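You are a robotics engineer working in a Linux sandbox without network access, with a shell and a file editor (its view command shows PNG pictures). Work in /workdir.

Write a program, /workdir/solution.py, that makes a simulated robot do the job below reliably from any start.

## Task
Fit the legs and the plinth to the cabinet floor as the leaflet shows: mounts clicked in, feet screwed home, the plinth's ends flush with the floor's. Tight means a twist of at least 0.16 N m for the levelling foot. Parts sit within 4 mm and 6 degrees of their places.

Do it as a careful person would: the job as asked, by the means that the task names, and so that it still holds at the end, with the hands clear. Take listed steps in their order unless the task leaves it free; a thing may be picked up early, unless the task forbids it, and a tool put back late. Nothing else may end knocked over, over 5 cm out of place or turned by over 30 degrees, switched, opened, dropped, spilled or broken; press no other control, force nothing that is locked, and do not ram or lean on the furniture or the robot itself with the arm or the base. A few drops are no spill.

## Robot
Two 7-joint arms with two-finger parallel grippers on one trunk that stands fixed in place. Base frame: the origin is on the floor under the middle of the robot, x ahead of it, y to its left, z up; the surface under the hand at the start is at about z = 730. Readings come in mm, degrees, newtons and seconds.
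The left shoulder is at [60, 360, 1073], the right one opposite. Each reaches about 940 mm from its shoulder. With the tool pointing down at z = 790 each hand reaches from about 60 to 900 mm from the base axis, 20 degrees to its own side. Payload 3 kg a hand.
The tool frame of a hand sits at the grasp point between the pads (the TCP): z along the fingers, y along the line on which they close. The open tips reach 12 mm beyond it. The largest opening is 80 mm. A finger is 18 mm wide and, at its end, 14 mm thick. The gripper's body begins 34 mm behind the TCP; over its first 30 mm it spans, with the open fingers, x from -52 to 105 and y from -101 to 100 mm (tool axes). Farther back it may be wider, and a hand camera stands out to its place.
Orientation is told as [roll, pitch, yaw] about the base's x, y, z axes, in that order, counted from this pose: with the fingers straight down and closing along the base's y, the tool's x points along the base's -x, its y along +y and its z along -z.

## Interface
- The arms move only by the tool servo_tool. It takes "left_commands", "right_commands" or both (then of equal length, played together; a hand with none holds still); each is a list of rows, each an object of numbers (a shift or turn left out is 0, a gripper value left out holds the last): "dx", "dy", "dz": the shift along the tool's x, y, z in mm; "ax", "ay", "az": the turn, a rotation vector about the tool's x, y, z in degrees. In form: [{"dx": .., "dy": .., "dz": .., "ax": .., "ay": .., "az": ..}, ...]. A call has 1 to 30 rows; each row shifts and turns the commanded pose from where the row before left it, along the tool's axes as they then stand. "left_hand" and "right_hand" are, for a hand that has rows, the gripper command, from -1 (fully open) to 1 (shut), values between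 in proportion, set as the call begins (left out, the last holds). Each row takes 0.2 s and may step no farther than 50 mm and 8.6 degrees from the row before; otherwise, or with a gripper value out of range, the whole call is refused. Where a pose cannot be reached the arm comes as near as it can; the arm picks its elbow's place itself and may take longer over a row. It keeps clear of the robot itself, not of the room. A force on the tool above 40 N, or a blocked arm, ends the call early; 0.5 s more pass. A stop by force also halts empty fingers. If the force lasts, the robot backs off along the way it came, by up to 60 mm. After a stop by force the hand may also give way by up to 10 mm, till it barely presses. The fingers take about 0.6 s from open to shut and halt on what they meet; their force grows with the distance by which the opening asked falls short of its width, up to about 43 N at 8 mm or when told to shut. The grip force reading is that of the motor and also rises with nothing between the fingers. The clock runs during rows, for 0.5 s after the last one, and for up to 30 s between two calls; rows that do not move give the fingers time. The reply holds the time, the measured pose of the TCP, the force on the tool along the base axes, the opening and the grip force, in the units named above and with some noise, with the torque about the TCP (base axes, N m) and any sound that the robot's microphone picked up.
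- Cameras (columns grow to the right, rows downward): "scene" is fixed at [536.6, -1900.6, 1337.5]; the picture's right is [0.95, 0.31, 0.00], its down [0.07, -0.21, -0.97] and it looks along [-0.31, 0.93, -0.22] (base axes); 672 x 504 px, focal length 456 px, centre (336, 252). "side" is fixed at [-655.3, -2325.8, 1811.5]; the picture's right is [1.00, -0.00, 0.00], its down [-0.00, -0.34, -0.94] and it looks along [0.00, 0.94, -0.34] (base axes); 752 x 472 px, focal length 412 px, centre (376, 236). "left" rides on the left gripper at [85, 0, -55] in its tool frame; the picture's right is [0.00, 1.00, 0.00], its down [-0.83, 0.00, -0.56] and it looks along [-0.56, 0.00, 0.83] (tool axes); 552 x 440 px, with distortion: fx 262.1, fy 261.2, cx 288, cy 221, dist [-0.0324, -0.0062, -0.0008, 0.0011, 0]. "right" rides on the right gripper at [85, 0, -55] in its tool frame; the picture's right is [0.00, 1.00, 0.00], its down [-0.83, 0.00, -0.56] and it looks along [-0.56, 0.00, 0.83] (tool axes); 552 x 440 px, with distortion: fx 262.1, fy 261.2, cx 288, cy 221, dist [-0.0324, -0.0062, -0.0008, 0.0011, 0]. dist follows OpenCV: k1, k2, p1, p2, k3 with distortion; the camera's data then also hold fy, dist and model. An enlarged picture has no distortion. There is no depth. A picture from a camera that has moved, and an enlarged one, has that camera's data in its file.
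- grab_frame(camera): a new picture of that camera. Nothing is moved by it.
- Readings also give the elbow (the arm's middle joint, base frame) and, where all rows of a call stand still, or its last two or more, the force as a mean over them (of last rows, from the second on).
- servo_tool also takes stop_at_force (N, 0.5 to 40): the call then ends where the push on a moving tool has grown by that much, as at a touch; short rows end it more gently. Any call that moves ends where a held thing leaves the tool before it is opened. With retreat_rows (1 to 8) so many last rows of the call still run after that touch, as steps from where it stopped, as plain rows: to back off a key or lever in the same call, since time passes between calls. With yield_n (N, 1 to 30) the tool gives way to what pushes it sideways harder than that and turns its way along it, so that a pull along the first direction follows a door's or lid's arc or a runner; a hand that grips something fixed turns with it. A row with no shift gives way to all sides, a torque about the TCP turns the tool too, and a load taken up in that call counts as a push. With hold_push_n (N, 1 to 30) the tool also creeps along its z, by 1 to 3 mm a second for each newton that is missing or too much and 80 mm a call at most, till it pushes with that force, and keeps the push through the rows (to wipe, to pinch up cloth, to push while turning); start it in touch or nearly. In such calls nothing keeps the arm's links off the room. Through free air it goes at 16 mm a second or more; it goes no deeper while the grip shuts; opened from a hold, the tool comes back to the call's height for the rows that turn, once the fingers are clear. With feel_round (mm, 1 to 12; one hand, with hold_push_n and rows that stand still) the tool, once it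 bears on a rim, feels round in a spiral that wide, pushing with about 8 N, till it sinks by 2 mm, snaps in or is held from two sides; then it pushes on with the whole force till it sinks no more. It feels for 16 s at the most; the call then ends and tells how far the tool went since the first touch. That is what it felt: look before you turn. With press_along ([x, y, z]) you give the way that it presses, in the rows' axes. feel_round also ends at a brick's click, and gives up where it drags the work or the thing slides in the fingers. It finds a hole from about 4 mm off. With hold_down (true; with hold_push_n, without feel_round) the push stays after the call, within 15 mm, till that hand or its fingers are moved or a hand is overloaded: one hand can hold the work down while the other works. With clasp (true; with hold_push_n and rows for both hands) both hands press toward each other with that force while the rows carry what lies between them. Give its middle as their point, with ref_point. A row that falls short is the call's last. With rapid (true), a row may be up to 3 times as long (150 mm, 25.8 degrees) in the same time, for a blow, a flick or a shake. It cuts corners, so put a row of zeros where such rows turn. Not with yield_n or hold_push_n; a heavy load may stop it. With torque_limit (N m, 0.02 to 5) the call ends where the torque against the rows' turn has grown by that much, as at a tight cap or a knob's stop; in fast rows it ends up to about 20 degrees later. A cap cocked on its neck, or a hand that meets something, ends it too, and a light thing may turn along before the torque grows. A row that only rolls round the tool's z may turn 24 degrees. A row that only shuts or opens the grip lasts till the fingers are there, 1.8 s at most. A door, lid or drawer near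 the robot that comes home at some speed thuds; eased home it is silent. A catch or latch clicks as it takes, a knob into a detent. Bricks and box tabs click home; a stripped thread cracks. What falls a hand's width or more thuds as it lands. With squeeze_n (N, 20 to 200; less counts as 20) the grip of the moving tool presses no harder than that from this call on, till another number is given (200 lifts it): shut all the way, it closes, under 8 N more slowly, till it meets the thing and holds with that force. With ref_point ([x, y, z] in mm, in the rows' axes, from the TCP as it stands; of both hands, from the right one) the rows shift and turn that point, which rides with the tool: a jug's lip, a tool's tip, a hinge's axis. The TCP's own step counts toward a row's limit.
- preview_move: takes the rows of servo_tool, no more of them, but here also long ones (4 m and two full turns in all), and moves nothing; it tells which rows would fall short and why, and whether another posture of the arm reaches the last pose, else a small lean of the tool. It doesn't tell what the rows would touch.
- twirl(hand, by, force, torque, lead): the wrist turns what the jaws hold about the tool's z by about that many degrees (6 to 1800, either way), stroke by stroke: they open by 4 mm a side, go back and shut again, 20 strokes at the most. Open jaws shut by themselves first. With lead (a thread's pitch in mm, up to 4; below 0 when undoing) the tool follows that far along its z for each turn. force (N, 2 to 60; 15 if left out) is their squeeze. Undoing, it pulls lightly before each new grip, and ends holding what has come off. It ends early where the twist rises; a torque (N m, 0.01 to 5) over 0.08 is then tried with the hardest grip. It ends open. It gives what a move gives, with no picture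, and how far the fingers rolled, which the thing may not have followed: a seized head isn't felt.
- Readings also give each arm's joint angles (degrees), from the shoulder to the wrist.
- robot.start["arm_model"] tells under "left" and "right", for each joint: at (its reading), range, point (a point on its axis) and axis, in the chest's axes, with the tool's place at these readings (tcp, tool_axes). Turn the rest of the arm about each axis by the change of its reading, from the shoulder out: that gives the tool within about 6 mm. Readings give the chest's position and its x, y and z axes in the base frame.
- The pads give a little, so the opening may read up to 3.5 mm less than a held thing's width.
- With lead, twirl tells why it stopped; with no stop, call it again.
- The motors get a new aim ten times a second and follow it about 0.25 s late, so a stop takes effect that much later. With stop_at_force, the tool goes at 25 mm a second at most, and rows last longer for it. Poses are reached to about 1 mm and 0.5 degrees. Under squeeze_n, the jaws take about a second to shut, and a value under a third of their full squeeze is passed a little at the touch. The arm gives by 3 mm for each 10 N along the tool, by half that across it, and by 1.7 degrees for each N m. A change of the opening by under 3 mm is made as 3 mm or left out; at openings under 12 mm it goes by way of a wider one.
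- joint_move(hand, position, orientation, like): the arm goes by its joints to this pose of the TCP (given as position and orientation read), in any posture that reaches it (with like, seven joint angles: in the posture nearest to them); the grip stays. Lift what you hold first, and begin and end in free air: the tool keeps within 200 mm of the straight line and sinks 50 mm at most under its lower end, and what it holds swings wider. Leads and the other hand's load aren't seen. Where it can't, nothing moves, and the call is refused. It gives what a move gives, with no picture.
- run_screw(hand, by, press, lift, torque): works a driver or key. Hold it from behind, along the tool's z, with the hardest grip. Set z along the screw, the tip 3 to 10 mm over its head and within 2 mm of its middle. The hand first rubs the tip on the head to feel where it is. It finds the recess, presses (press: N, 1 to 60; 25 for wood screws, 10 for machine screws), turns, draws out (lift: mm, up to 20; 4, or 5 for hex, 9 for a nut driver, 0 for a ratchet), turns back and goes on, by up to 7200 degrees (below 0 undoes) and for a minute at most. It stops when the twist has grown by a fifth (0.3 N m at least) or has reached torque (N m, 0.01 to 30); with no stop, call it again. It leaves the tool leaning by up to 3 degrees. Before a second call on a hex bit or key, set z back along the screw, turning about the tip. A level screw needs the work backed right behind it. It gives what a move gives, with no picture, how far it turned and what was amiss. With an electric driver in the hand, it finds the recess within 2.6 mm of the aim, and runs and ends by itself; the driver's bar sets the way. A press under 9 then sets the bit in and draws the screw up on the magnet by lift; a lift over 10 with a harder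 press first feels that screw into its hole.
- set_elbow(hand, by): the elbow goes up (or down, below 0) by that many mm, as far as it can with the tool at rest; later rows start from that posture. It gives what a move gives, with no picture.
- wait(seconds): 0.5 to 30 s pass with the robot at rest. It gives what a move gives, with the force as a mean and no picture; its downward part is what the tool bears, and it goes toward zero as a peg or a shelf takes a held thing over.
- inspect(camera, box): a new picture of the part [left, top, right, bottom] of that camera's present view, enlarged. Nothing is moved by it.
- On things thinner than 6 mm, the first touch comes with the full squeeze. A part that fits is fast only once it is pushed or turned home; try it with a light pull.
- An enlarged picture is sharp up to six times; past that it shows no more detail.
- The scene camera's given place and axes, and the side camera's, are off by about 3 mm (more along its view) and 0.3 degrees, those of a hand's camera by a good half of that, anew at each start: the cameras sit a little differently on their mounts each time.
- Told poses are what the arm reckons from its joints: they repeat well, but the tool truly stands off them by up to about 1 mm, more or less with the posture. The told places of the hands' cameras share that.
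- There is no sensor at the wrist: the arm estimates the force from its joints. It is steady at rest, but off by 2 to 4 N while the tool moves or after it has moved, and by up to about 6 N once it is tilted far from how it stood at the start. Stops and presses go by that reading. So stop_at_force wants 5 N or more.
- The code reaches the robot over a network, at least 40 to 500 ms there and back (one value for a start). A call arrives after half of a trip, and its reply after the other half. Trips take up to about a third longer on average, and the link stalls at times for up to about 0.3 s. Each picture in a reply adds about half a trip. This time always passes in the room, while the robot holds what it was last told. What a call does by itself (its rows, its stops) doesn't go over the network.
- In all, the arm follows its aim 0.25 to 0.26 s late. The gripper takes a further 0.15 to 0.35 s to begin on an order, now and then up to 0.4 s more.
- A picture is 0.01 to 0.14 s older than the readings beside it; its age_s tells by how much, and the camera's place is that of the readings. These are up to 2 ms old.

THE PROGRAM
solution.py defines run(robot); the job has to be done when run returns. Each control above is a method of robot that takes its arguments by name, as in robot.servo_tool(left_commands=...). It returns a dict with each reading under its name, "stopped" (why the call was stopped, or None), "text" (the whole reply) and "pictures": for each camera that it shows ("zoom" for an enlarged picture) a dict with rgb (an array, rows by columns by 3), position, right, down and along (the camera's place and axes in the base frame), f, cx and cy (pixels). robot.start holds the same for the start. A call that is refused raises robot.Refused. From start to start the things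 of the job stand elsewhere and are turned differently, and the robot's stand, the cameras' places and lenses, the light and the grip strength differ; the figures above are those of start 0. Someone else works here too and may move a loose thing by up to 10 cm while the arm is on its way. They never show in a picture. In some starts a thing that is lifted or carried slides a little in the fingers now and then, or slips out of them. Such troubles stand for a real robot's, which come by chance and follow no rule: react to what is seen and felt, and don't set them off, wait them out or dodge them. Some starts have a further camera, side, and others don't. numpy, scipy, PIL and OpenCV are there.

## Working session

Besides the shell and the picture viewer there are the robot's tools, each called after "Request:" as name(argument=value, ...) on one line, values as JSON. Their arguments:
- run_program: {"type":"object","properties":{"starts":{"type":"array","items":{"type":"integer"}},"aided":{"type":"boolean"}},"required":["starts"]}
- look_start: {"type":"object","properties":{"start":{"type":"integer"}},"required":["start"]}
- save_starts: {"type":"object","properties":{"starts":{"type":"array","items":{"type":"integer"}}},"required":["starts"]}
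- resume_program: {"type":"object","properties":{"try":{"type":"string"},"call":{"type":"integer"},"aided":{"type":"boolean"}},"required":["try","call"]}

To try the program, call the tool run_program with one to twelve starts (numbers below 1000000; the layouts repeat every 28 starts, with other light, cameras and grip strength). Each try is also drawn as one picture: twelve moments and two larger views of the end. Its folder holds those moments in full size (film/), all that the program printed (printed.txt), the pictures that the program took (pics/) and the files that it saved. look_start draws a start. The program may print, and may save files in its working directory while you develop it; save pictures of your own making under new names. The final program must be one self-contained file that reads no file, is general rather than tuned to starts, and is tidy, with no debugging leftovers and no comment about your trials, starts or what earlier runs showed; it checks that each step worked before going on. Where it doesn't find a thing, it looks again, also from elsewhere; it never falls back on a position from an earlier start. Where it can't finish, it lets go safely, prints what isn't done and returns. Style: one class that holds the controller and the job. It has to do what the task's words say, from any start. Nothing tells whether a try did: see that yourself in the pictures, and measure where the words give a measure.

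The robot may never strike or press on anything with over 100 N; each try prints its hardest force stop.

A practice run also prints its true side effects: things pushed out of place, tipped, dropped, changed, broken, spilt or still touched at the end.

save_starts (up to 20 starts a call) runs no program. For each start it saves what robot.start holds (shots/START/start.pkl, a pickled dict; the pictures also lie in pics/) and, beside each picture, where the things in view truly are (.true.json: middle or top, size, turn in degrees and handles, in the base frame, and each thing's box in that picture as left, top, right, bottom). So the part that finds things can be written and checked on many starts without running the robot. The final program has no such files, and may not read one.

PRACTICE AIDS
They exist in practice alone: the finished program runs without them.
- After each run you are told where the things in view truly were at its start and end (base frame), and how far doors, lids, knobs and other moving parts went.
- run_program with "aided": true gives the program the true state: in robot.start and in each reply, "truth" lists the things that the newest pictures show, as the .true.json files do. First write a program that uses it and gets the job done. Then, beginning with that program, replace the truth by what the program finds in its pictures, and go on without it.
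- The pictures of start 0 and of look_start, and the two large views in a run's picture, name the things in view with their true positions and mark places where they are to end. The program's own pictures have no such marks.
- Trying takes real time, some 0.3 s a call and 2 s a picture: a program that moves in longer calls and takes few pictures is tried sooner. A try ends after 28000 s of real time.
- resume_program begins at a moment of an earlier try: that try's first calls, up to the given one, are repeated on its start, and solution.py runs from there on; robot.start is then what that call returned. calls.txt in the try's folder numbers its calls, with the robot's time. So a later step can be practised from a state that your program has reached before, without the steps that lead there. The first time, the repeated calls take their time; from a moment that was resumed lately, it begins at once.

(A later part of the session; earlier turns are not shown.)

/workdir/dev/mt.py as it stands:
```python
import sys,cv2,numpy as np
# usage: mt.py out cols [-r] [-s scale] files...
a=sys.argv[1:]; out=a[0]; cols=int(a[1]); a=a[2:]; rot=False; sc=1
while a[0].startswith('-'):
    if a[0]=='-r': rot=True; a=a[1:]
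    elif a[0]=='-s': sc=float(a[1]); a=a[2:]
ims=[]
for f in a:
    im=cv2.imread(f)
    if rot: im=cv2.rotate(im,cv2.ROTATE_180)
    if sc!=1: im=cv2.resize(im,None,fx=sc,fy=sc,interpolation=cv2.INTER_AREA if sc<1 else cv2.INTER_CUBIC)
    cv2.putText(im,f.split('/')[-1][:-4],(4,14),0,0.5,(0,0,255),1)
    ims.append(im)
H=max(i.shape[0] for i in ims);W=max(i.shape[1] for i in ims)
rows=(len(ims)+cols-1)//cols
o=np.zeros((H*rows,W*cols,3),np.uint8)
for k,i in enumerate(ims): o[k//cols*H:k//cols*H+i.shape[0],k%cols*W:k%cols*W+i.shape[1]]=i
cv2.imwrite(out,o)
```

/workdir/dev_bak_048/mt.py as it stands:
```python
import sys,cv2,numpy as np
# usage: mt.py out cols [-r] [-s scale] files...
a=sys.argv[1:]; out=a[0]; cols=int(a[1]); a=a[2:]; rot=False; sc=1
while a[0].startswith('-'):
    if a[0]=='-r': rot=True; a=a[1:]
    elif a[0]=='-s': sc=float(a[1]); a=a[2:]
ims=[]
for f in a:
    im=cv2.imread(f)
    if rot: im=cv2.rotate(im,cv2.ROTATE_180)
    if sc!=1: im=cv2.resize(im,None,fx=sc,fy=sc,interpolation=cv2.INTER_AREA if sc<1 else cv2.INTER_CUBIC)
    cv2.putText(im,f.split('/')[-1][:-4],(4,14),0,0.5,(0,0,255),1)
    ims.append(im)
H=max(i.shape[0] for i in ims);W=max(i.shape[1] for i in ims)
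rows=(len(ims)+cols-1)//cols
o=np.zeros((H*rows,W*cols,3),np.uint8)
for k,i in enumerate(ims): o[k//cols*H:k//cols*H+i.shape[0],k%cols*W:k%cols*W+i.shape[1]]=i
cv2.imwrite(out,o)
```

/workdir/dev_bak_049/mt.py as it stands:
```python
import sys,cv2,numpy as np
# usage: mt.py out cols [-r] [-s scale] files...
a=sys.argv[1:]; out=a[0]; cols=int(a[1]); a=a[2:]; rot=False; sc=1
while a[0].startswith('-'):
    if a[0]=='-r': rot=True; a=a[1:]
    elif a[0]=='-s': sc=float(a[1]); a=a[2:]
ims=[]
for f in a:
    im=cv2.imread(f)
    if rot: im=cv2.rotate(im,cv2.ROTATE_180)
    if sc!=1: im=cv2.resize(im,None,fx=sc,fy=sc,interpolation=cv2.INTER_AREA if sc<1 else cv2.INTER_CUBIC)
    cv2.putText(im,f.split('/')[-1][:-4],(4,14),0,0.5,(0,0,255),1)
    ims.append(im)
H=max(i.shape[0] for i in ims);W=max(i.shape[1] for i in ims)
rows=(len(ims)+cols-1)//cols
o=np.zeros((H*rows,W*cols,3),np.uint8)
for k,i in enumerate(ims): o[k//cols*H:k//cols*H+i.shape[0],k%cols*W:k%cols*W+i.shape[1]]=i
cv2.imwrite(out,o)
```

```bash
cd /workdir; sed -n 440,600p runs/049_start70/log.txt | grep -v "^\[[^]]*\] \(floor\|clip(\|foot(\|mount(\)" | cut -c1-200
```

```text
[ 3165s] strays [('leg', 2482, [741.0, -241.0, 746.0], 86), ('leg', -426, [575.0, 91.0, 766.0], 12), ('leg', 401, [724.0, -215.0, 798.0], 133), ('leg', -445, [725.0, -415.0, 782.0], 160)]
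[ 3202s]   f156 study leg 0.75 d[-0.7, 12.8, -1.2] r[12.6, -39.4, 163.2]
[ 3202s]   f157 study leg 0.75 d[-0.7, 12.8, -1.2] r[12.6, -39.4, 163.2]
[ 3202s] awkward [('foot', [817.0, -310.0, 754.0], None), ('foot', [882.0, -120.0, 745.0], None), ('leg', [740.0, -228.0, 745.0], None)]
[ 3202s] pick leg [740.0, -228.0, 745.0] lean 94 right yaw -4 tilt 4 z 765.2 cost 16.7 real 3240
[ 3225s] unwind left True -25 [ -62.  -44.   21.  148.   15.   74. -131.]
[ 3227s]    now 4 [ -32.  -41.   -3.  148.   -2.   72. -114.] None
[ 3233s]   f158 examine leg 0.84 d[4.0, -1.7, 2.0] r[7.3, -3.3, -0.1]
[ 3243s] Setback: the leg isn't between the fingers.
[ 3264s] unwind right True -27 [ -64.  -45.   22.  148.   16.   75. -132.]
[ 3266s]    now 4 [ -32.  -41.   -4.  149.   -2.   72. -114.] None
[ 3280s] strays [('leg', 2539, [744.0, -243.0, 746.0], 94), ('leg', -423, [575.0, 91.0, 766.0], 22), ('leg', -429, [725.0, -415.0, 782.0], 160)]
[ 3311s]   f159 study leg 0.77 d[-3.2, 13.7, -2.9] r[0.2, -77.2, -158.2]
[ 3311s]   f160 study leg 0.77 d[-3.2, 13.7, -2.9] r[0.2, -77.2, -158.2]
[ 3311s] awkward [('foot', [817.0, -310.0, 754.0], None), ('foot', [882.0, -120.0, 745.0], None), ('leg', [740.0, -230.0, 743.0], None)]
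[ 3311s] pick foot [817.0, -310.0, 754.0] lean 40 right yaw -171 tilt 2 z 758.7 cost 3.3 real 3347
[ 3330s] unwind left True -24 [ -61.  -44.   20.  148.   15.   74. -130.]
[ 3332s]    now 4 [ -32.  -41.   -4.  148.   -2.   72. -114.] None
[ 3339s]   f161 examine foot 0.89 d[-0.5, -0.7, -3.7] r[-1.5, -1.0, 2.1]
[ 3348s]   carry foot z 850 850 over 512
[ 3355s]   f162 held foot 0.73 d[0.5, -0.1, 0.9] r[2.3, 0.5, -0.0]
[ 3364s]   f163 examine foot 0.86 d[0.2, 0.5, -0.1] r[-0.0, 0.0, 6.0]
[ 3364s] awkward [('foot', [882.0, -120.0, 745.0], None), ('leg', [740.0, -230.0, 743.0], None)]
[ 3364s] pick foot [882.0, -120.0, 745.0] lean 0 right yaw -179 tilt 23 z 754.6 cost 4.0 real 3392
[ 3377s]   f164 examine foot 0.76 d[-1.3, -1.4, 1.7] r[-0.1, -0.1, -13.1]
[ 3386s]   carry foot z 870 870 over 452
[ 3393s]   f165 held foot 0.71 d[0.4, 0.9, -0.8] r[16.7, 4.8, 0.1]
[ 3393s]   carry foot z 810 810 over 74
[ 3404s]   f166 examine foot 0.83 d[3.8, -3.2, -0.1] r[-0.0, -0.0, -7.2]
[ 3404s] awkward [('leg', [740.0, -230.0, 743.0], None)]
[ 3404s] pick leg [722.0, -448.0, 769.0] lean 0 right yaw -31 tilt 0 z 796.2 cost 0.0 real 3433
[ 3417s]   f167 examine leg 0.85 d[5.6, -4.7, 2.2] r[-0.2, -0.3, -30.9]
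[ 3427s]   carry leg z 836 884 over 290
[ 3430s]   f168 held leg 0.89 d[-1.8, -0.1, 3.1] r[-0.1, 0.1, 0.1]
[ 3430s]   f169 seat seated mount 0.83 d[1.1, 0.8, -1.6] r[-0.1, 0.1, 0.0]
[ 3438s]   hover 3 miss [-0.08  0.13  0.28] [ 0.15 -0.11 -0.03]
[ 3445s] enter leg [-0.54, -0.19, 2.52] (rim 21) [-2.1  1.4 -1.2]
[ 3449s] pressed [-0.53 -0.07  2.42] [-2.2  1.2  7.3] 
[ 3454s]   f170 fitted leg 0.89 d[-1.3, -0.5, 2.0] r[-0.1, 0.2, -0.1]
[ 3454s] pick leg [458.0, -73.0, 770.0] lean 0 right yaw 17 tilt 0 z 796.9 cost 0.0 real 3493
[ 3461s]   f171 examine leg 0.86 d[1.8, -0.9, 1.6] r[-0.1, -0.4, 27.5]
[ 3470s]   carry leg z 850 881 over 291
[ 3473s]   f172 held leg 0.89 d[0.6, -1.2, 1.6] r[-0.4, -0.2, -0.3]
[ 3473s]   f173 seat seated mount 0.76 d[1.5, 1.9, 0.9] r[0.0, 0.0, -0.1]
[ 3479s]   hover 1 miss [-0.07  0.14 -0.28] [-0.15 -0.06 -0.12]
[ 3485s] enter leg [0.1, 0.13, 0.97] (rim 21) [-3.3  1.1  0. ]
[ 3489s] pressed [0.12 0.18 0.98] [-3.5  0.2  7.3] 
[ 3496s]   f174 fitted leg 0.93 d[-0.5, -0.2, 1.5] r[0.1, -0.2, -0.8]
[ 3496s] pick leg [418.0, -342.0, 771.0] lean 0 right yaw 2 tilt 7 z 797.8 cost 1.0 real 3549
[ 3502s]   f175 examine leg 0.88 d[0.5, -0.0, 0.3] r[-0.2, -0.4, 2.8]
[ 3511s]   carry leg z 836 881 over 277
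[ 3514s]   f176 held leg 0.79 d[-0.6, -0.2, 1.0] r[0.1, -0.3, -0.8]
[ 3514s]   f177 seat seated mount 0.85 d[2.6, -2.3, 1.0] r[-0.1, 0.1, -0.1]
[ 3520s]   hover 1 miss [ 0.13 -0.12  0.11] [ 0.17  0.06 -0.04]
[ 3526s] enter leg [0.25, -0.28, -0.01] (rim 21) [-1.3  2.5 -2.6]
[ 3530s] pressed [ 0.26 -0.05 -0.01] [-2.1  2.   8.8] 
[ 3536s]   f178 fitted leg 0.80 d[-0.4, -0.6, 1.3] r[-0.1, -0.2, 0.2]
[ 3536s] shove leg right [798.7, -229.7, 759.6] yaw 90.0 lean 150.0 -> [ 714. -230.  760.]
[ 3595s] strays [('leg', 2096, [659.0, -234.0, 750.0], 84), ('leg', 2195, [698.0, -233.0, 746.0], 76), ('leg', -427, [575.0, 91.0, 766.0], 12), ('leg', 729, [704.0, -213.0, 774.0], 121)]
[ 3626s]   f179 study leg 0.74 d[-36.7, 4.3, -0.5] r[-34.7, 10.6, -13.5]
[ 3626s]   f180 study leg 0.74 d[-36.7, 4.3, -0.5] r[-34.7, 10.6, -13.5]
[ 3626s] shove leg right [603.8, -228.7, 762.1] yaw 90.0 lean 150.0 -> [ 689. -229.  762.]
[ 3646s] unwind left True 35 [ -1. -47. -28. 148. -21.  76. -97.]
[ 3648s]    now 4 [ -32.  -41.   -4.  148.   -2.   72. -114.] None
[ 3703s] strays [('leg', 2527, [737.0, -241.0, 746.0], 96), ('leg', -427, [575.0, 91.0, 766.0], 12), ('leg', -18, [778.0, -275.0, 746.0], 92), ('leg', 450, [720.0, -213.0, 798.0], 133)]
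[ 3738s]   f181 study leg 0.88 d[2.7, 11.2, 0.3] r[-54.1, -5.4, 0.3]
[ 3738s]   f182 study leg 0.88 d[2.7, 11.2, 0.3] r[-54.1, -5.4, 0.3]
[ 3738s] pick leg [740.0, -230.0, 746.0] lean 93 right yaw 1 tilt 4 z 765.7 cost 16.1 real 3804
[ 3768s]   f183 examine leg 0.90 d[3.8, -1.3, 0.4] r[-1.9, -2.7, -1.1]
[ 3768s] shove leg right [802.7, -231.3, 761.6] yaw 90.0 lean 150.0 -> [ 728. -231.  762.]
[ 3813s] unwind right True -111 [-148.   69.  132.  144.  -44.   94.  -73.]
[ 3818s]    now 4 [ -32.  -41.   -4.  148.   -2.   72. -114.] None
[ 3827s] by way of the park to [394.8, 150.0, 1078.6] yaw 180.0 lean 165.8
[ 3840s] unwind left True -38 [ -74.  -48.   30.  148.   22.   77. -138.]
[ 3842s]    now 4 [ -32.  -41.   -4.  148.   -2.   72. -114.] None
[ 3842s] by way of the park to [748.3, 150.0, 1088.1] yaw -0.0 lean 155.8
[ 3851s] strays [('leg', 2398, [707.0, -239.0, 746.0], 101), ('leg', 2025, [673.0, -234.0, 746.0], 96), ('leg', -423, [575.0, 91.0, 766.0], 18), ('leg', 744, [709.0, -211.0, 774.0], 110)]
[ 3881s]   f184 study leg 0.76 d[-30.2, 10.2, -0.7] r[2.0, -77.5, -139.5]
[ 3881s]   f185 study leg 0.76 d[-30.2, 10.2, -0.7] r[2.0, -77.5, -139.5]
[ 3881s] shove leg right [618.9, -229.0, 761.9] yaw 90.0 lean 150.0 -> [ 704. -229.  762.]
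[ 3900s] unwind left True 55 [ 19. -57. -42. 146. -34.  84. -83.]
[ 3903s]    now 4 [ -32.  -40.   -4.  148.   -2.   72. -114.] None
[ 3945s] unwind right True -30 [ -66.  -45.   24.  148.   18.   75. -133.]
[ 3946s]    now 4 [ -32.  -41.   -4.  148.   -2.   72. -114.] None
[ 3961s] strays [('leg', 2652, [752.0, -237.0, 746.0], 98), ('leg', -414, [575.0, 91.0, 766.0], 12), ('leg', 3, [778.0, -275.0, 750.0], 80), ('leg', 742, [720.0, -211.0, 774.0], 102)]
[ 3995s]   f186 study leg 0.88 d[3.9, 7.3, -1.4] r[-10.4, 15.0, 165.3]
[ 3995s]   f187 study leg 0.88 d[3.9, 7.3, -1.4] r[-10.4, 15.0, 165.3]
[ 3995s] pick leg [756.0, -230.0, 745.0] lean 93 right yaw 0 tilt 5 z 764.8 cost 16.9 real 4039
[ 4016s] unwind left True -25 [ -62.  -44.   21.  148.   15.   74. -131.]
[ 4018s]    now 4 [ -32.  -41.   -3.  149.   -2.   72. -114.] None
[ 4024s]   f188 examine leg 0.90 d[3.5, -1.1, 2.5] r[-0.1, -2.3, -0.6]
[ 4039s] Setback: the leg isn't between the fingers.
[ 4062s] unwind right True -25 [ -62.  -44.   21.  148.   15.   74. -130.]
[ 4063s]    now 4 [ -32.  -40.   -4.  148.   -2.   72. -114.] None
[ 4078s] strays [('leg', 2705, [748.0, -243.0, 742.0], 94), ('leg', -420, [575.0, 91.0, 766.0], 18), ('leg', 47, [778.0, -275.0, 750.0], 80), ('leg', 739, [718.0, -211.0, 774.0], 102)]
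[ 4111s]   f189 study leg 0.91 d[2.1, 9.8, 2.2] r[7.4, 15.3, -173.7]
[ 4111s]   f190 study leg 0.91 d[2.1, 9.8, 2.2] r[7.4, 15.3, -173.7]
[ 4111s] shove leg right [807.7, -233.6, 761.2] yaw 123.7 lean 150.0 -> [ 728. -234.  761.]
[ 4130s] unwind left True -24 [ -61.  -44.   20.  148.   14.   74. -130.]
[ 4132s]    now 4 [ -32.  -41.   -4.  149.   -2.   72. -114.] None
[ 4172s] unwind right True -23 [ -60.  -43.   19.  148.   13.   74. -129.]
[ 4174s]    now 4 [ -33.  -41.   -3.  149.   -2.   72. -114.] None
[ 4188s] strays [('leg', 2317, [703.0, -235.0, 750.0], 98), ('leg', 2035, [673.0, -240.0, 750.0], 96), ('leg', -410, [575.0, 91.0, 766.0], 18), ('leg', 772, [711.0, -211.0, 774.0], 118)]
[ 4219s]   f191 study leg 0.89 d[-28.3, -4.1, -4.2] r[-15.5, 10.3, 174.1]
[ 4219s]   f192 study leg 0.89 d[-28.3, -4.1, -4.2] r[-15.5, 10.3, 174.1]
[ 4219s] shove leg right [614.8, -239.3, 762.5] yaw 90.0 lean 150.0 -> [ 700. -239.  762.]
[ 4238s] unwind left True 35 [ -2. -47. -28. 148. -20.  76. -97.]
[ 4239s]    now 4 [ -32.  -41.   -4.  149.   -2.   72. -114.] None
[ 4281s] unwind right True -30 [ -66.  -45.   24.  148.   17.   75. -133.]
[ 4283s]    now 4 [ -32.  -40.   -4.  148.   -2.   72. -114.] None
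[ 4297s] strays [('leg', 2713, [747.0, -246.0, 746.0], 84), ('leg', -431, [575.0, 91.0, 766.0], 18), ('leg', 781, [718.0, -213.0, 774.0], 102), ('leg', 93, [785.0, -275.0, 750.0], 80)]
[ 4331s]   f193 study leg 0.90 d[3.3, 1.1, -1.1] r[36.0, 7.9, 0.9]
[ 4331s]   f194 study leg 0.90 d[3.3, 1.1, -1.1] r[36.0, 7.9, 0.9]
[ 4331s] shove leg right [802.7, -274.5, 764.0] yaw -60.0 lean 180.0 -> [ 751. -245.  764.]
[ 4350s] unwind left True -24 [ -61.  -43.   20.  148.   14.   74. -130.]
[ 4351s]    now 4 [ -33.  -41.   -3.  149.   -2.   72. -115.] None
[ 4404s] strays [('leg', 2409, [731.0, -235.0, 746.0], 91), ('leg', -423, [575.0, 91.0, 766.0], 18), ('leg', -190, [767.0, -275.0, 746.0], 92), ('leg', 649, [720.0, -209.0, 782.0], 133)]
[ 4438s]   f195 study leg 0.84 d[-0.6, 1.0, -0.4] r[-43.5, 78.8, -155.2]
[ 4438s]   f196 study leg 0.84 d[-0.6, 1.0, -0.4] r[-43.5, 78.8, -155.2]
[ 4438s] pick leg [730.0, -234.0, 746.0] lean 91 right yaw 43 tilt 14 z 765.2 cost 25.5 real 4449
[ 4459s] unwind left True -110 [-146.   70.  132.  144.  -44.   95.  -72.]
[ 4466s]    now 4 [ -33.  -40.   -3.  148.   -2.   72. -114.] None
[ 4473s]   f197 examine leg 0.87 d[3.6, 1.1, 1.7] r[-7.5, -5.6, -0.4]
[ 4473s] shove leg right [675.2, -231.2, 757.1] yaw 90.0 lean 150.0 -> [ 760. -231.  757.]
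[ 4519s] unwind right True -28 [ -64.  -44.   23.  148.   16.   75. -132.]
[ 4521s]    now 4 [ -32.  -41.   -3.  148.   -2.   72. -114.] None
[ 4536s] strays [('leg', 2483, [761.0, -248.0, 746.0], 84), ('leg', 2522, [773.0, -248.0, 746.0], 96), ('leg', -416, [575.0, 91.0, 766.0], 18), ('leg', 603, [720.0, -213.0, 774.0], 102)]
[ 4560s] unwind left True -46 [ -82.  -51.   36.  147.   28.   80. -143.]
[ 4562s]    now 4 [ -32.  -41.   -4.  148.   -2.   72. -114.] None
[ 4573s]   f198 study leg 0.82 d[6.0, -0.5, 4.0] r[21.9, -8.5, -2.9]
[ 4573s]   f199 study leg 0.82 d[6.0, -0.5, 4.0] r[21.9, -8.5, -2.9]
[ 4573s] pick leg [779.0, -248.0, 750.0] lean 86 right yaw -178 tilt 3 z 756.5 cost 7.0 real 4564
[ 4590s]   f200 examine leg 0.89 d[-4.7, -0.3, -4.1] r[-7.0, 3.3, 1.3]
[ 4600s]   carry leg z 850 854 over 388
[ 4606s]   f201 held leg 0.89 d[1.6, 1.2, 2.0] r[1.3, 0.1, -0.2]
[ 4615s]   f202 examine leg 0.84 d[0.6, 0.0, 0.2] r[-0.4, 0.1, -42.1]
[ 4615s] pick leg [430.0, -367.0, 769.0] lean 0 right yaw -3 tilt 7 z 796.0 cost 0.8 real 4602
[ 4622s]   f203 examine leg 0.87 d[1.3, -1.7, 2.0] r[-0.1, -0.4, -50.0]
[ 4631s]   carry leg z 850 881 over 481
```

```bash
cd /workdir; python3 dev/mt.py /tmp/m1.png 3 runs/049_start70/f085.jpg runs/049_start70/f086.jpg runs/049_start70/f087.jpg runs/049_start70/f188.jpg runs/049_start70/f198.jpg runs/049_start70/f200.jpg; ls runs/049_start70 | grep -v "^f[0-9]\|^state" | head; ls shots/14 shots/14/pics; cat dev/p2_models.py
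```

```text
calls.txt
film
film.png
log.txt
moves.txt
pics
printed.txt
solution.py
stray_0453.0.pkl
stray_0670.3.pkl
shots/14:
pics
start.pkl

shots/14/pics:
000_left.json
000_left.png
000_left.true.json
000_right.json
000_right.png
000_right.true.json
000_scene.json
000_scene.png
000_scene.true.json
000_side.json
000_side.png
000_side.true.json


# ---------------------------------------------------------------- the things and the hand

TABLE = 730.0
FLOOR_TOP = TABLE + 26
SEATS = [(55, -112), (55, 112), (-40, -112), (-40, 112)]
FRONT = (2, 3)
NEEDED = {"mount": 4, "clip": 2, "leg": 4, "foot": 4}
PLATE, LEG_LENGTH, CHANNEL = 3.0, 77.5, 37.2

SOCKET = prism(rounded_square(51.9, 5.7), 0.1, 2.9, soft=True), prism(square(30.15), 3, 24, [square(22.7)])
SHAPES = {
    "mount": shape(*SOCKET, *(prism(circle(3.9, x, sides=12), -10.6, 0, soft=True) for x in (-16, 16))),
    "seated mount": shape(*SOCKET),
    "clip": shape(prism(square(37.4), 0, 18, [square(31)]), prism(rectangle(18, 30, -6, 6), 0, 17.95, soft=True),
                  prism(rectangle(29.2, 31.6, -15.85, 15.85), 0, 33.6, soft=True),
                  prism(rectangle(42.9, 45.4, -15.85, 15.85), 0, 17.6, soft=True),
                  prism(rectangle(31, 43.5, -15.8, 15.8), 0, 3.1, soft=True)),
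    "leg": shape(prism(rounded_square(22.1, 1.0), 0, 20.8, soft=True),
                 prism(circle(14.55), 20.8, LEG_LENGTH, [circle(10.28)]), spacing=1.4),
    "foot": shape(prism(circle(22.9, sides=48), 0, 15.7), prism(circle(8.8, sides=16), -13, 0, soft=True)),
    "floor": shape(prism(rectangle(-90, 90, -150, 150), -8, 0,
                         [circle(4.25, x, y + dy, 24) for x, y in SEATS for dy in (-16, 16)], soft=True), spacing=4),
    "plinth": shape(prism(rectangle(-5, 5, -150, 150), 0, 85), spacing=4),
    "stand": shape(prism(rectangle(-5, 5, -150, 150), 0, 85),
                   *(prism(rectangle(x, x + 12.5, -100.5, 100.5), -6, 14.5) for x in (-18, 5.5)), spacing=1.3, most=40),
    "mount board": shape(prism(rectangle(-80, 80, -85, 85), 0, 18), spacing=5),
    "leg board": shape(prism(rectangle(-130, 130, -75, 75), 0, 20), spacing=5),
    "leaflet": shape(prism(rectangle(0, 340, -210, 210), -1, 0, soft=True), spacing=6),
}
JIG = shape(prism(rectangle(-104, 104, -164, 164), -26, -5), spacing=50)
PEGS = shape(rod(3.9, -16, -9.5, -3), rod(3.9, 16, -9.5, -3), spacing=0.4)
RAILS = shape(prism(rectangle(-20, 20, -102, 102), -6, 16), spacing=50)

# The share of a thing's edges that a close picture has to confirm for it to count as seen, and as seen for sure.
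SEEN = {"mount": 0.5, "clip": 0.55, "leg": 0.5, "foot": 0.4, "floor": 0.6, "plinth": 0.5}
SURE = {"mount": 0.7, "clip": 0.75, "leg": 0.65, "foot": 0.6, "floor": 0.8, "plinth": 0.7}

# How each thing may lie: its turn from upright, the yaw after which it looks the same, the steps to try and a weight.
RESTS = {
    "mount": [(turn(X, 0), 90, 10, 1), (turn(X, 27), 360, 15, 0.95), (turn(X, 118), 360, 15, 0.85),
              (turn(Y, 118), 360, 15, 0.85), (turn(X, 180), 90, 15, 0.85)],
    "clip": [(turn(X, 0), 360, 10, 1), (turn(X, 90), 360, 15, 0.85), (turn(X, -90), 360, 15, 0.85),
             (turn(Y, 90), 360, 15, 0.85), (turn(Y, -90), 360, 15, 0.85), (turn(Y, 131), 360, 15, 0.85),
             (turn(Y, -162), 360, 15, 0.85)],
    "leg": [(turn(X, 0), 90, 90, 1), (turn(X, 90), 360, 10, 0.95), (turn(X, 180), 90, 30, 0.85)],
    "foot": [(turn(X, 0), 360, 360, 1), (turn(X, 39), 360, 20, 0.95), (turn(X, 90), 360, 15, 0.85),
             (turn(X, 180), 360, 360, 0.85)],
    "floor": [(turn(X, 0), 360, 2, 1)],
    "stand": [(turn(X, 0), 180, 1, 1)],
    "mount board": [(turn(X, 0), 180, 2, 1)],
    "leg board": [(turn(X, 0), 180, 2, 1)],
    "leaflet": [(turn(Z, -25) @ turn(Y, -57), 50, 1, 1)],
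}

DOWN = np.diag([-1.0, 1.0, -1.0])
CAMERA = pose(np.c_[Y, [-0.8269, 0, -0.5624], [-0.5624, 0, 0.8269]], [85, 0, -55])
HANDS = ("left", "right")
ROW_KEYS = ("dx", "dy", "dz", "ax", "ay", "az")
SIDE = {"left": 1, "right": -1}
OTHER = {"left": "right", "right": "left"}


def finger_boxes(gap):
    """The fingers in the tool's frame, as rows of x0, x1, y0, y1, z0, z1."""
    half = gap / 2
    boxes = np.array([[-9, 9, half, half + 14, -6, 12], [-10, 10, half + 7, half + 21, -16, -6],
                      [-11, 11, half + 11, half + 27, -34, -16]])
    return np.vstack([boxes, boxes[:, [0, 1, 3, 2, 4, 5]] * [1, 1, -1, -1, 1, 1]])


PALM_BOXES = np.array([[-19, 19, -103, 103, -70, -34], [-28, 28, -103, 103, -150, -70], [-54, -19, -18, 18, -84, -45],
                       [72, 110, -15, 15, -85, -47], [19, 80, -8, 8, -100, -70]], float)


def box_body(boxes):
    return Record(solids=[prism(rectangle(*box[:4]), *box[4:]) for box in boxes])


def tool_pose(position, yaw=0.0, tilt=(0, 0, 0)):
    """The tool pointing down, turned by yaw and then leant by a level rotation vector."""
    return pose(turn(tilt, 1) @ turn(Z, yaw) @ DOWN, position)


def yaw_and_tilt(tool):
    x, y, z = tool[:3, 2]
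    tilt = unit(np.array([y, -x, 0])) * np.degrees(np.arctan2(np.hypot(x, y), -z))
    return heading(turn(tilt, -1) @ -tool[:3, 0]), tilt


def viewpoint(target, away, slope, bearing, facing_back=False):
    """The tool pose whose camera looks at a point from that far, down that slope and along that bearing."""
    pitch = 55.8 - slope if not facing_back else 124.2 - slope
    tool = tool_pose((0, 0, 0), bearing + 180 * facing_back, -pitch * turn(Z, bearing) @ Y)
    camera = tool @ CAMERA
    return shifted(tool, target - away * camera[:3, 2] - camera[:3, 3])
```

View /tmp/m1.png

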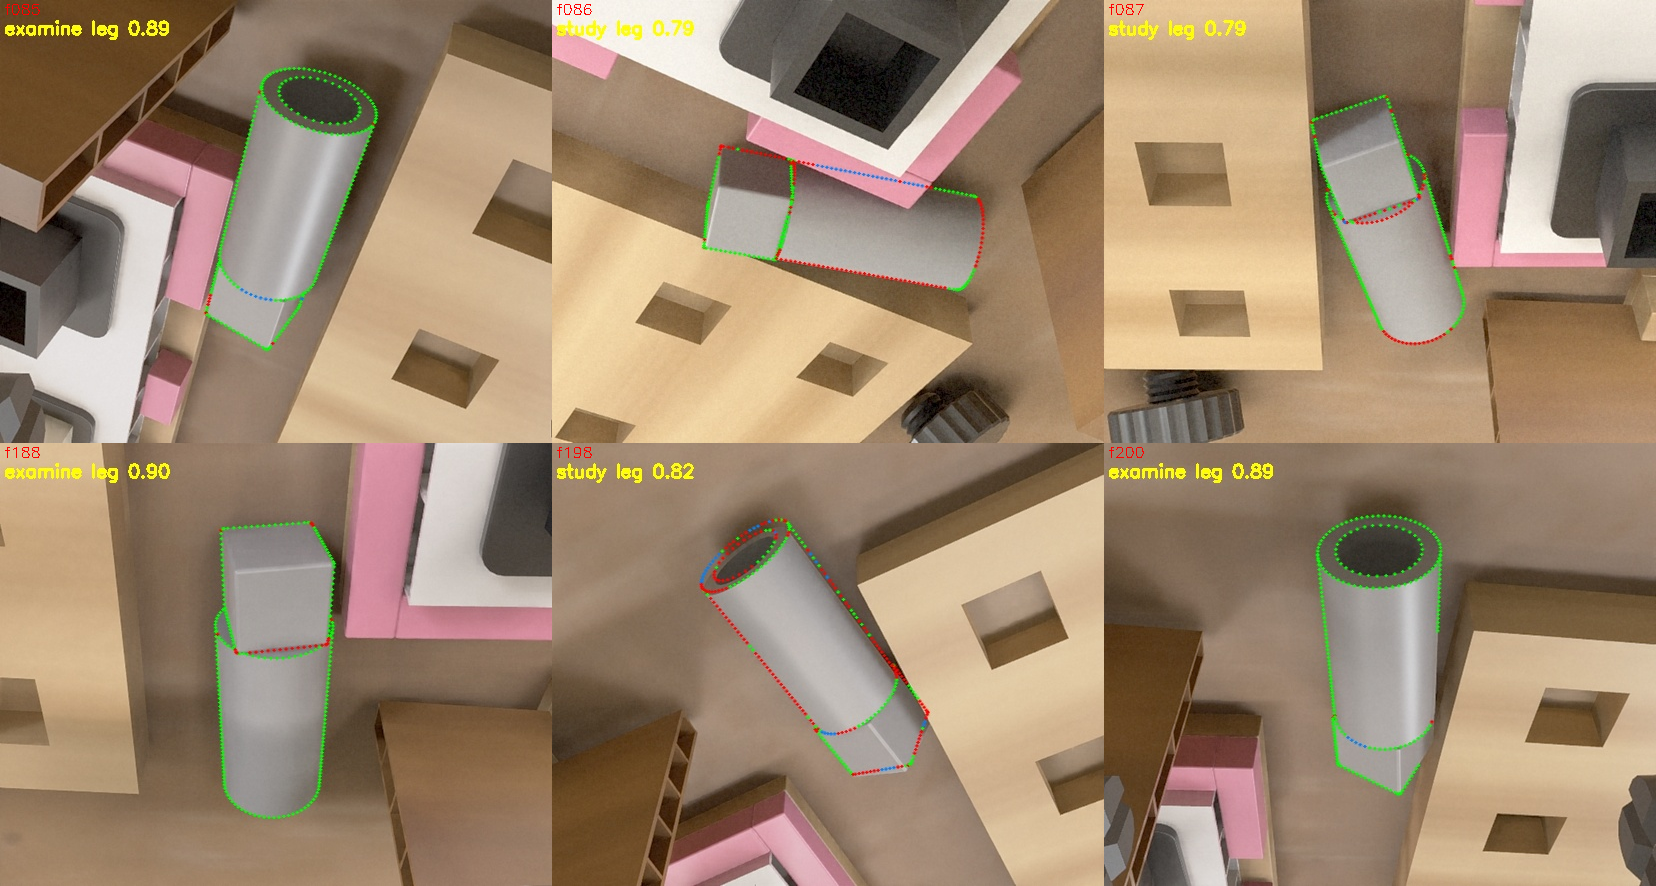

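```bash
cd /workdir; for r in runs/*_start14 runs/*_start42; do echo $r; grep -h "pick leg.*lean \(8\|9\)[0-9] \|leg isn't\|shove" $r/log.txt 2>/dev/null | cut -c1-150 | head; done; awk '{t=$0; sub(/^\[ */,"",t); t=t+0; if(t>=616 && t<=632 || t>=823 && t<=838|| t>=954 && t<=968) print}' runs/049_start70/moves.txt | cut -c1-190
```

```text
runs/014_start14
runs/032_start14
runs/034_start14
[  544s] pick leg [730.0, -228.0, 746.0] lean 90 right yaw -0 tilt 15 z 765.8 cost 16.0 real 493
runs/035_start14
[  507s] pick leg [730.0, -228.0, 746.0] lean 90 right yaw -0 tilt 8 z 765.7 cost 15.5 real 572
[  536s] shove clip right [695.3, -202.5, 786.1] yaw -180.0 lean 150.0 -> [ 681. -227.  771.]
[  670s] shove clip right [715.9, -196.0, 789.9] yaw -86.3 lean 150.0 -> [ 740. -210.  775.]
[  944s] shove clip left [693.3, 99.4, 783.2] yaw 180.0 lean 180.0 -> [679. 124. 768.]
[ 1212s] pick leg [727.0, -228.0, 745.0] lean 89 right yaw -165 tilt 1 z 765.1 cost 20.0 real 1355
[ 1237s] Setback: the leg isn't between the fingers.
[ 1339s] Setback: the leg isn't between the fingers.
[ 1914s] shove leg right [792.1, -240.7, 758.5] yaw 90.0 lean 150.0 -> [ 707. -241.  759.]
[ 2017s] shove leg right [618.2, -236.1, 753.0] yaw -90.0 lean 180.0 -> [ 703. -236.  753.]
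[ 2127s] shove leg right [626.9, -234.8, 759.9] yaw 90.0 lean 150.0 -> [ 712. -235.  760.]
runs/048_start42
[  626s] pick leg [730.0, -229.0, 742.0] lean 89 right yaw -179 tilt 17 z 760.0 cost 15.6 real 781
[  649s] Setback: the leg isn't between the fingers.
[  728s] pick leg [728.0, -227.0, 745.0] lean 89 right yaw -170 tilt 1 z 764.9 cost 19.9 real 865
[  760s] Setback: the leg isn't between the fingers.
[ 1122s] shove leg right [788.8, -237.6, 754.9] yaw 90.0 lean 150.0 -> [ 704. -238.  755.]
[ 1252s] shove leg right [707.2, -232.2, 755.8] yaw 90.0 lean 150.0 -> [ 622. -232.  756.]
[ 1383s] pick leg [567.0, -233.0, 744.0] lean 93 right yaw -1 tilt 19 z 764.9 cost 25.3 real 1424
[ 1446s] shove leg right [625.4, -230.5, 762.1] yaw 90.0 lean 150.0 -> [ 540. -231.  762.]
[ 1541s] pick leg [491.0, -234.0, 743.0] lean 88 right yaw -179 tilt 13 z 745.8 cost 5.7 real 1547
  618.2   servo_tool right [761.1, -248.3, 834.5] F[1.3, 0.2, -0.4] gap 79.8   [-14.9, 2.0, -165.3] J[-30, 58, 47, 86, -30, 52, -175] ['right_hand']
  620.7   servo_tool right [751.1, -227.8, 830.0] F[-0.2, -1.2, -0.2] gap 47.6   [0.0, 0.2, -166.1] J[-20, 53, 39, 87, -38, 54, -163] ['right_hand']
  622.1   servo_tool right [750.1, -227.2, 794.5] F[-1.7, 0.5, -0.8] gap 47.6   [-0.1, 0.1, -166.1] J[-18, 56, 37, 86, -40, 51, -162] []
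  623.9   servo_tool right [750.3, -226.9, 764.1] F[-1.2, 0.7, 0.1] gap 47.6   [-0.1, 0.1, -165.5] J[-17, 60, 35, 85, -41, 49, -162] ['stop_at_force']
  626.4   servo_tool right [751.8, -226.4, 770.6] F[0.4, 1.7, 8.2] gap 0.0   [-0.1, 0.4, -165.6] J[-17, 59, 36, 85, -41, 49, -162] ['right_hand']
  627.2   servo_tool right [751.4, -226.7, 770.7] F[3.0, 1.9, 3.8] gap 0.0   [-0.2, 0.3, -165.6] J[-18, 59, 36, 85, -41, 49, -162] []
  629.6   servo_tool right [751.1, -226.6, 947.2] F[0.6, 0.9, -0.7] gap 0.0   [-0.2, 0.2, -165.6] J[-23, 44, 45, 86, -33, 64, -166] []
  824.8   servo_tool right [740.3, -227.6, 829.5] F[0.5, -0.2, -1.3] gap 80.0   [-0.1, 0.3, 0.6] J[-15, 48, 31, 91, -30, 50, 27] ['right_hand']
  829.3   servo_tool right [742.7, -228.4, 830.5] F[-1.9, -0.4, -2.4] gap 48.1   [-0.1, 0.3, 0.6] J[-15, 49, 31, 90, -30, 51, 27] ['right_hand']
  830.7   servo_tool right [742.9, -228.3, 795.2] F[0.7, 0.7, -0.4] gap 48.1   [-0.1, 0.4, 0.1] J[-13, 52, 29, 89, -31, 48, 28] []
  832.7   servo_tool right [742.9, -228.0, 765.1] F[-0.9, 0.8, -1.7] gap 48.1   [-0.1, 0.4, 0.1] J[-13, 56, 29, 87, -33, 46, 29] ['stop_at_force']
  835.1   servo_tool right [744.3, -228.1, 770.8] F[-1.9, -0.7, 8.1] gap 0.0   [0.0, 0.1, 0.1] J[-13, 55, 29, 87, -33, 46, 29] ['right_hand']
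  835.9   servo_tool right [744.3, -228.1, 770.8] F[-0.7, -0.6, 3.3] gap 0.0   [0.0, 0.2, 0.1] J[-13, 55, 29, 87, -33, 46, 29] []
  956.0   servo_tool right [740.2, -225.9, 829.5] F[0.5, 1.2, 0.2] gap 79.6   [0.2, -1.5, 0.5] J[7, 42, 5, 94, -5, 43, 13] ['right_hand']
  959.8   servo_tool right [741.6, -228.3, 830.0] F[-1.3, 0.2, -2.0] gap 42.6   [0.3, 0.4, 0.5] J[7, 43, 5, 92, -4, 46, 13] ['right_hand']
  961.2   servo_tool right [741.6, -228.3, 795.3] F[-0.2, 0.0, -1.7] gap 42.6   [0.3, 0.4, 0.5] J[7, 47, 5, 90, -4, 43, 13] []
  963.2   servo_tool right [740.9, -228.3, 764.4] F[0.2, 1.2, -1.1] gap 42.6   [-0.2, 0.3, 0.5] J[8, 50, 4, 90, -5, 41, 13] ['stop_at_force']
  965.6   servo_tool right [742.7, -227.6, 771.0] F[-1.7, 2.2, 7.1] gap 0.0   [-0.1, -0.1, 0.5] J[8, 50, 4, 90, -5, 41, 13] ['right_hand']
  966.4   servo_tool right [742.3, -228.4, 771.2] F[-0.1, 2.1, 1.0] gap 0.0   [-0.1, 0.0, 0.5] J[8, 50, 4, 90, -5, 41, 13] []
```

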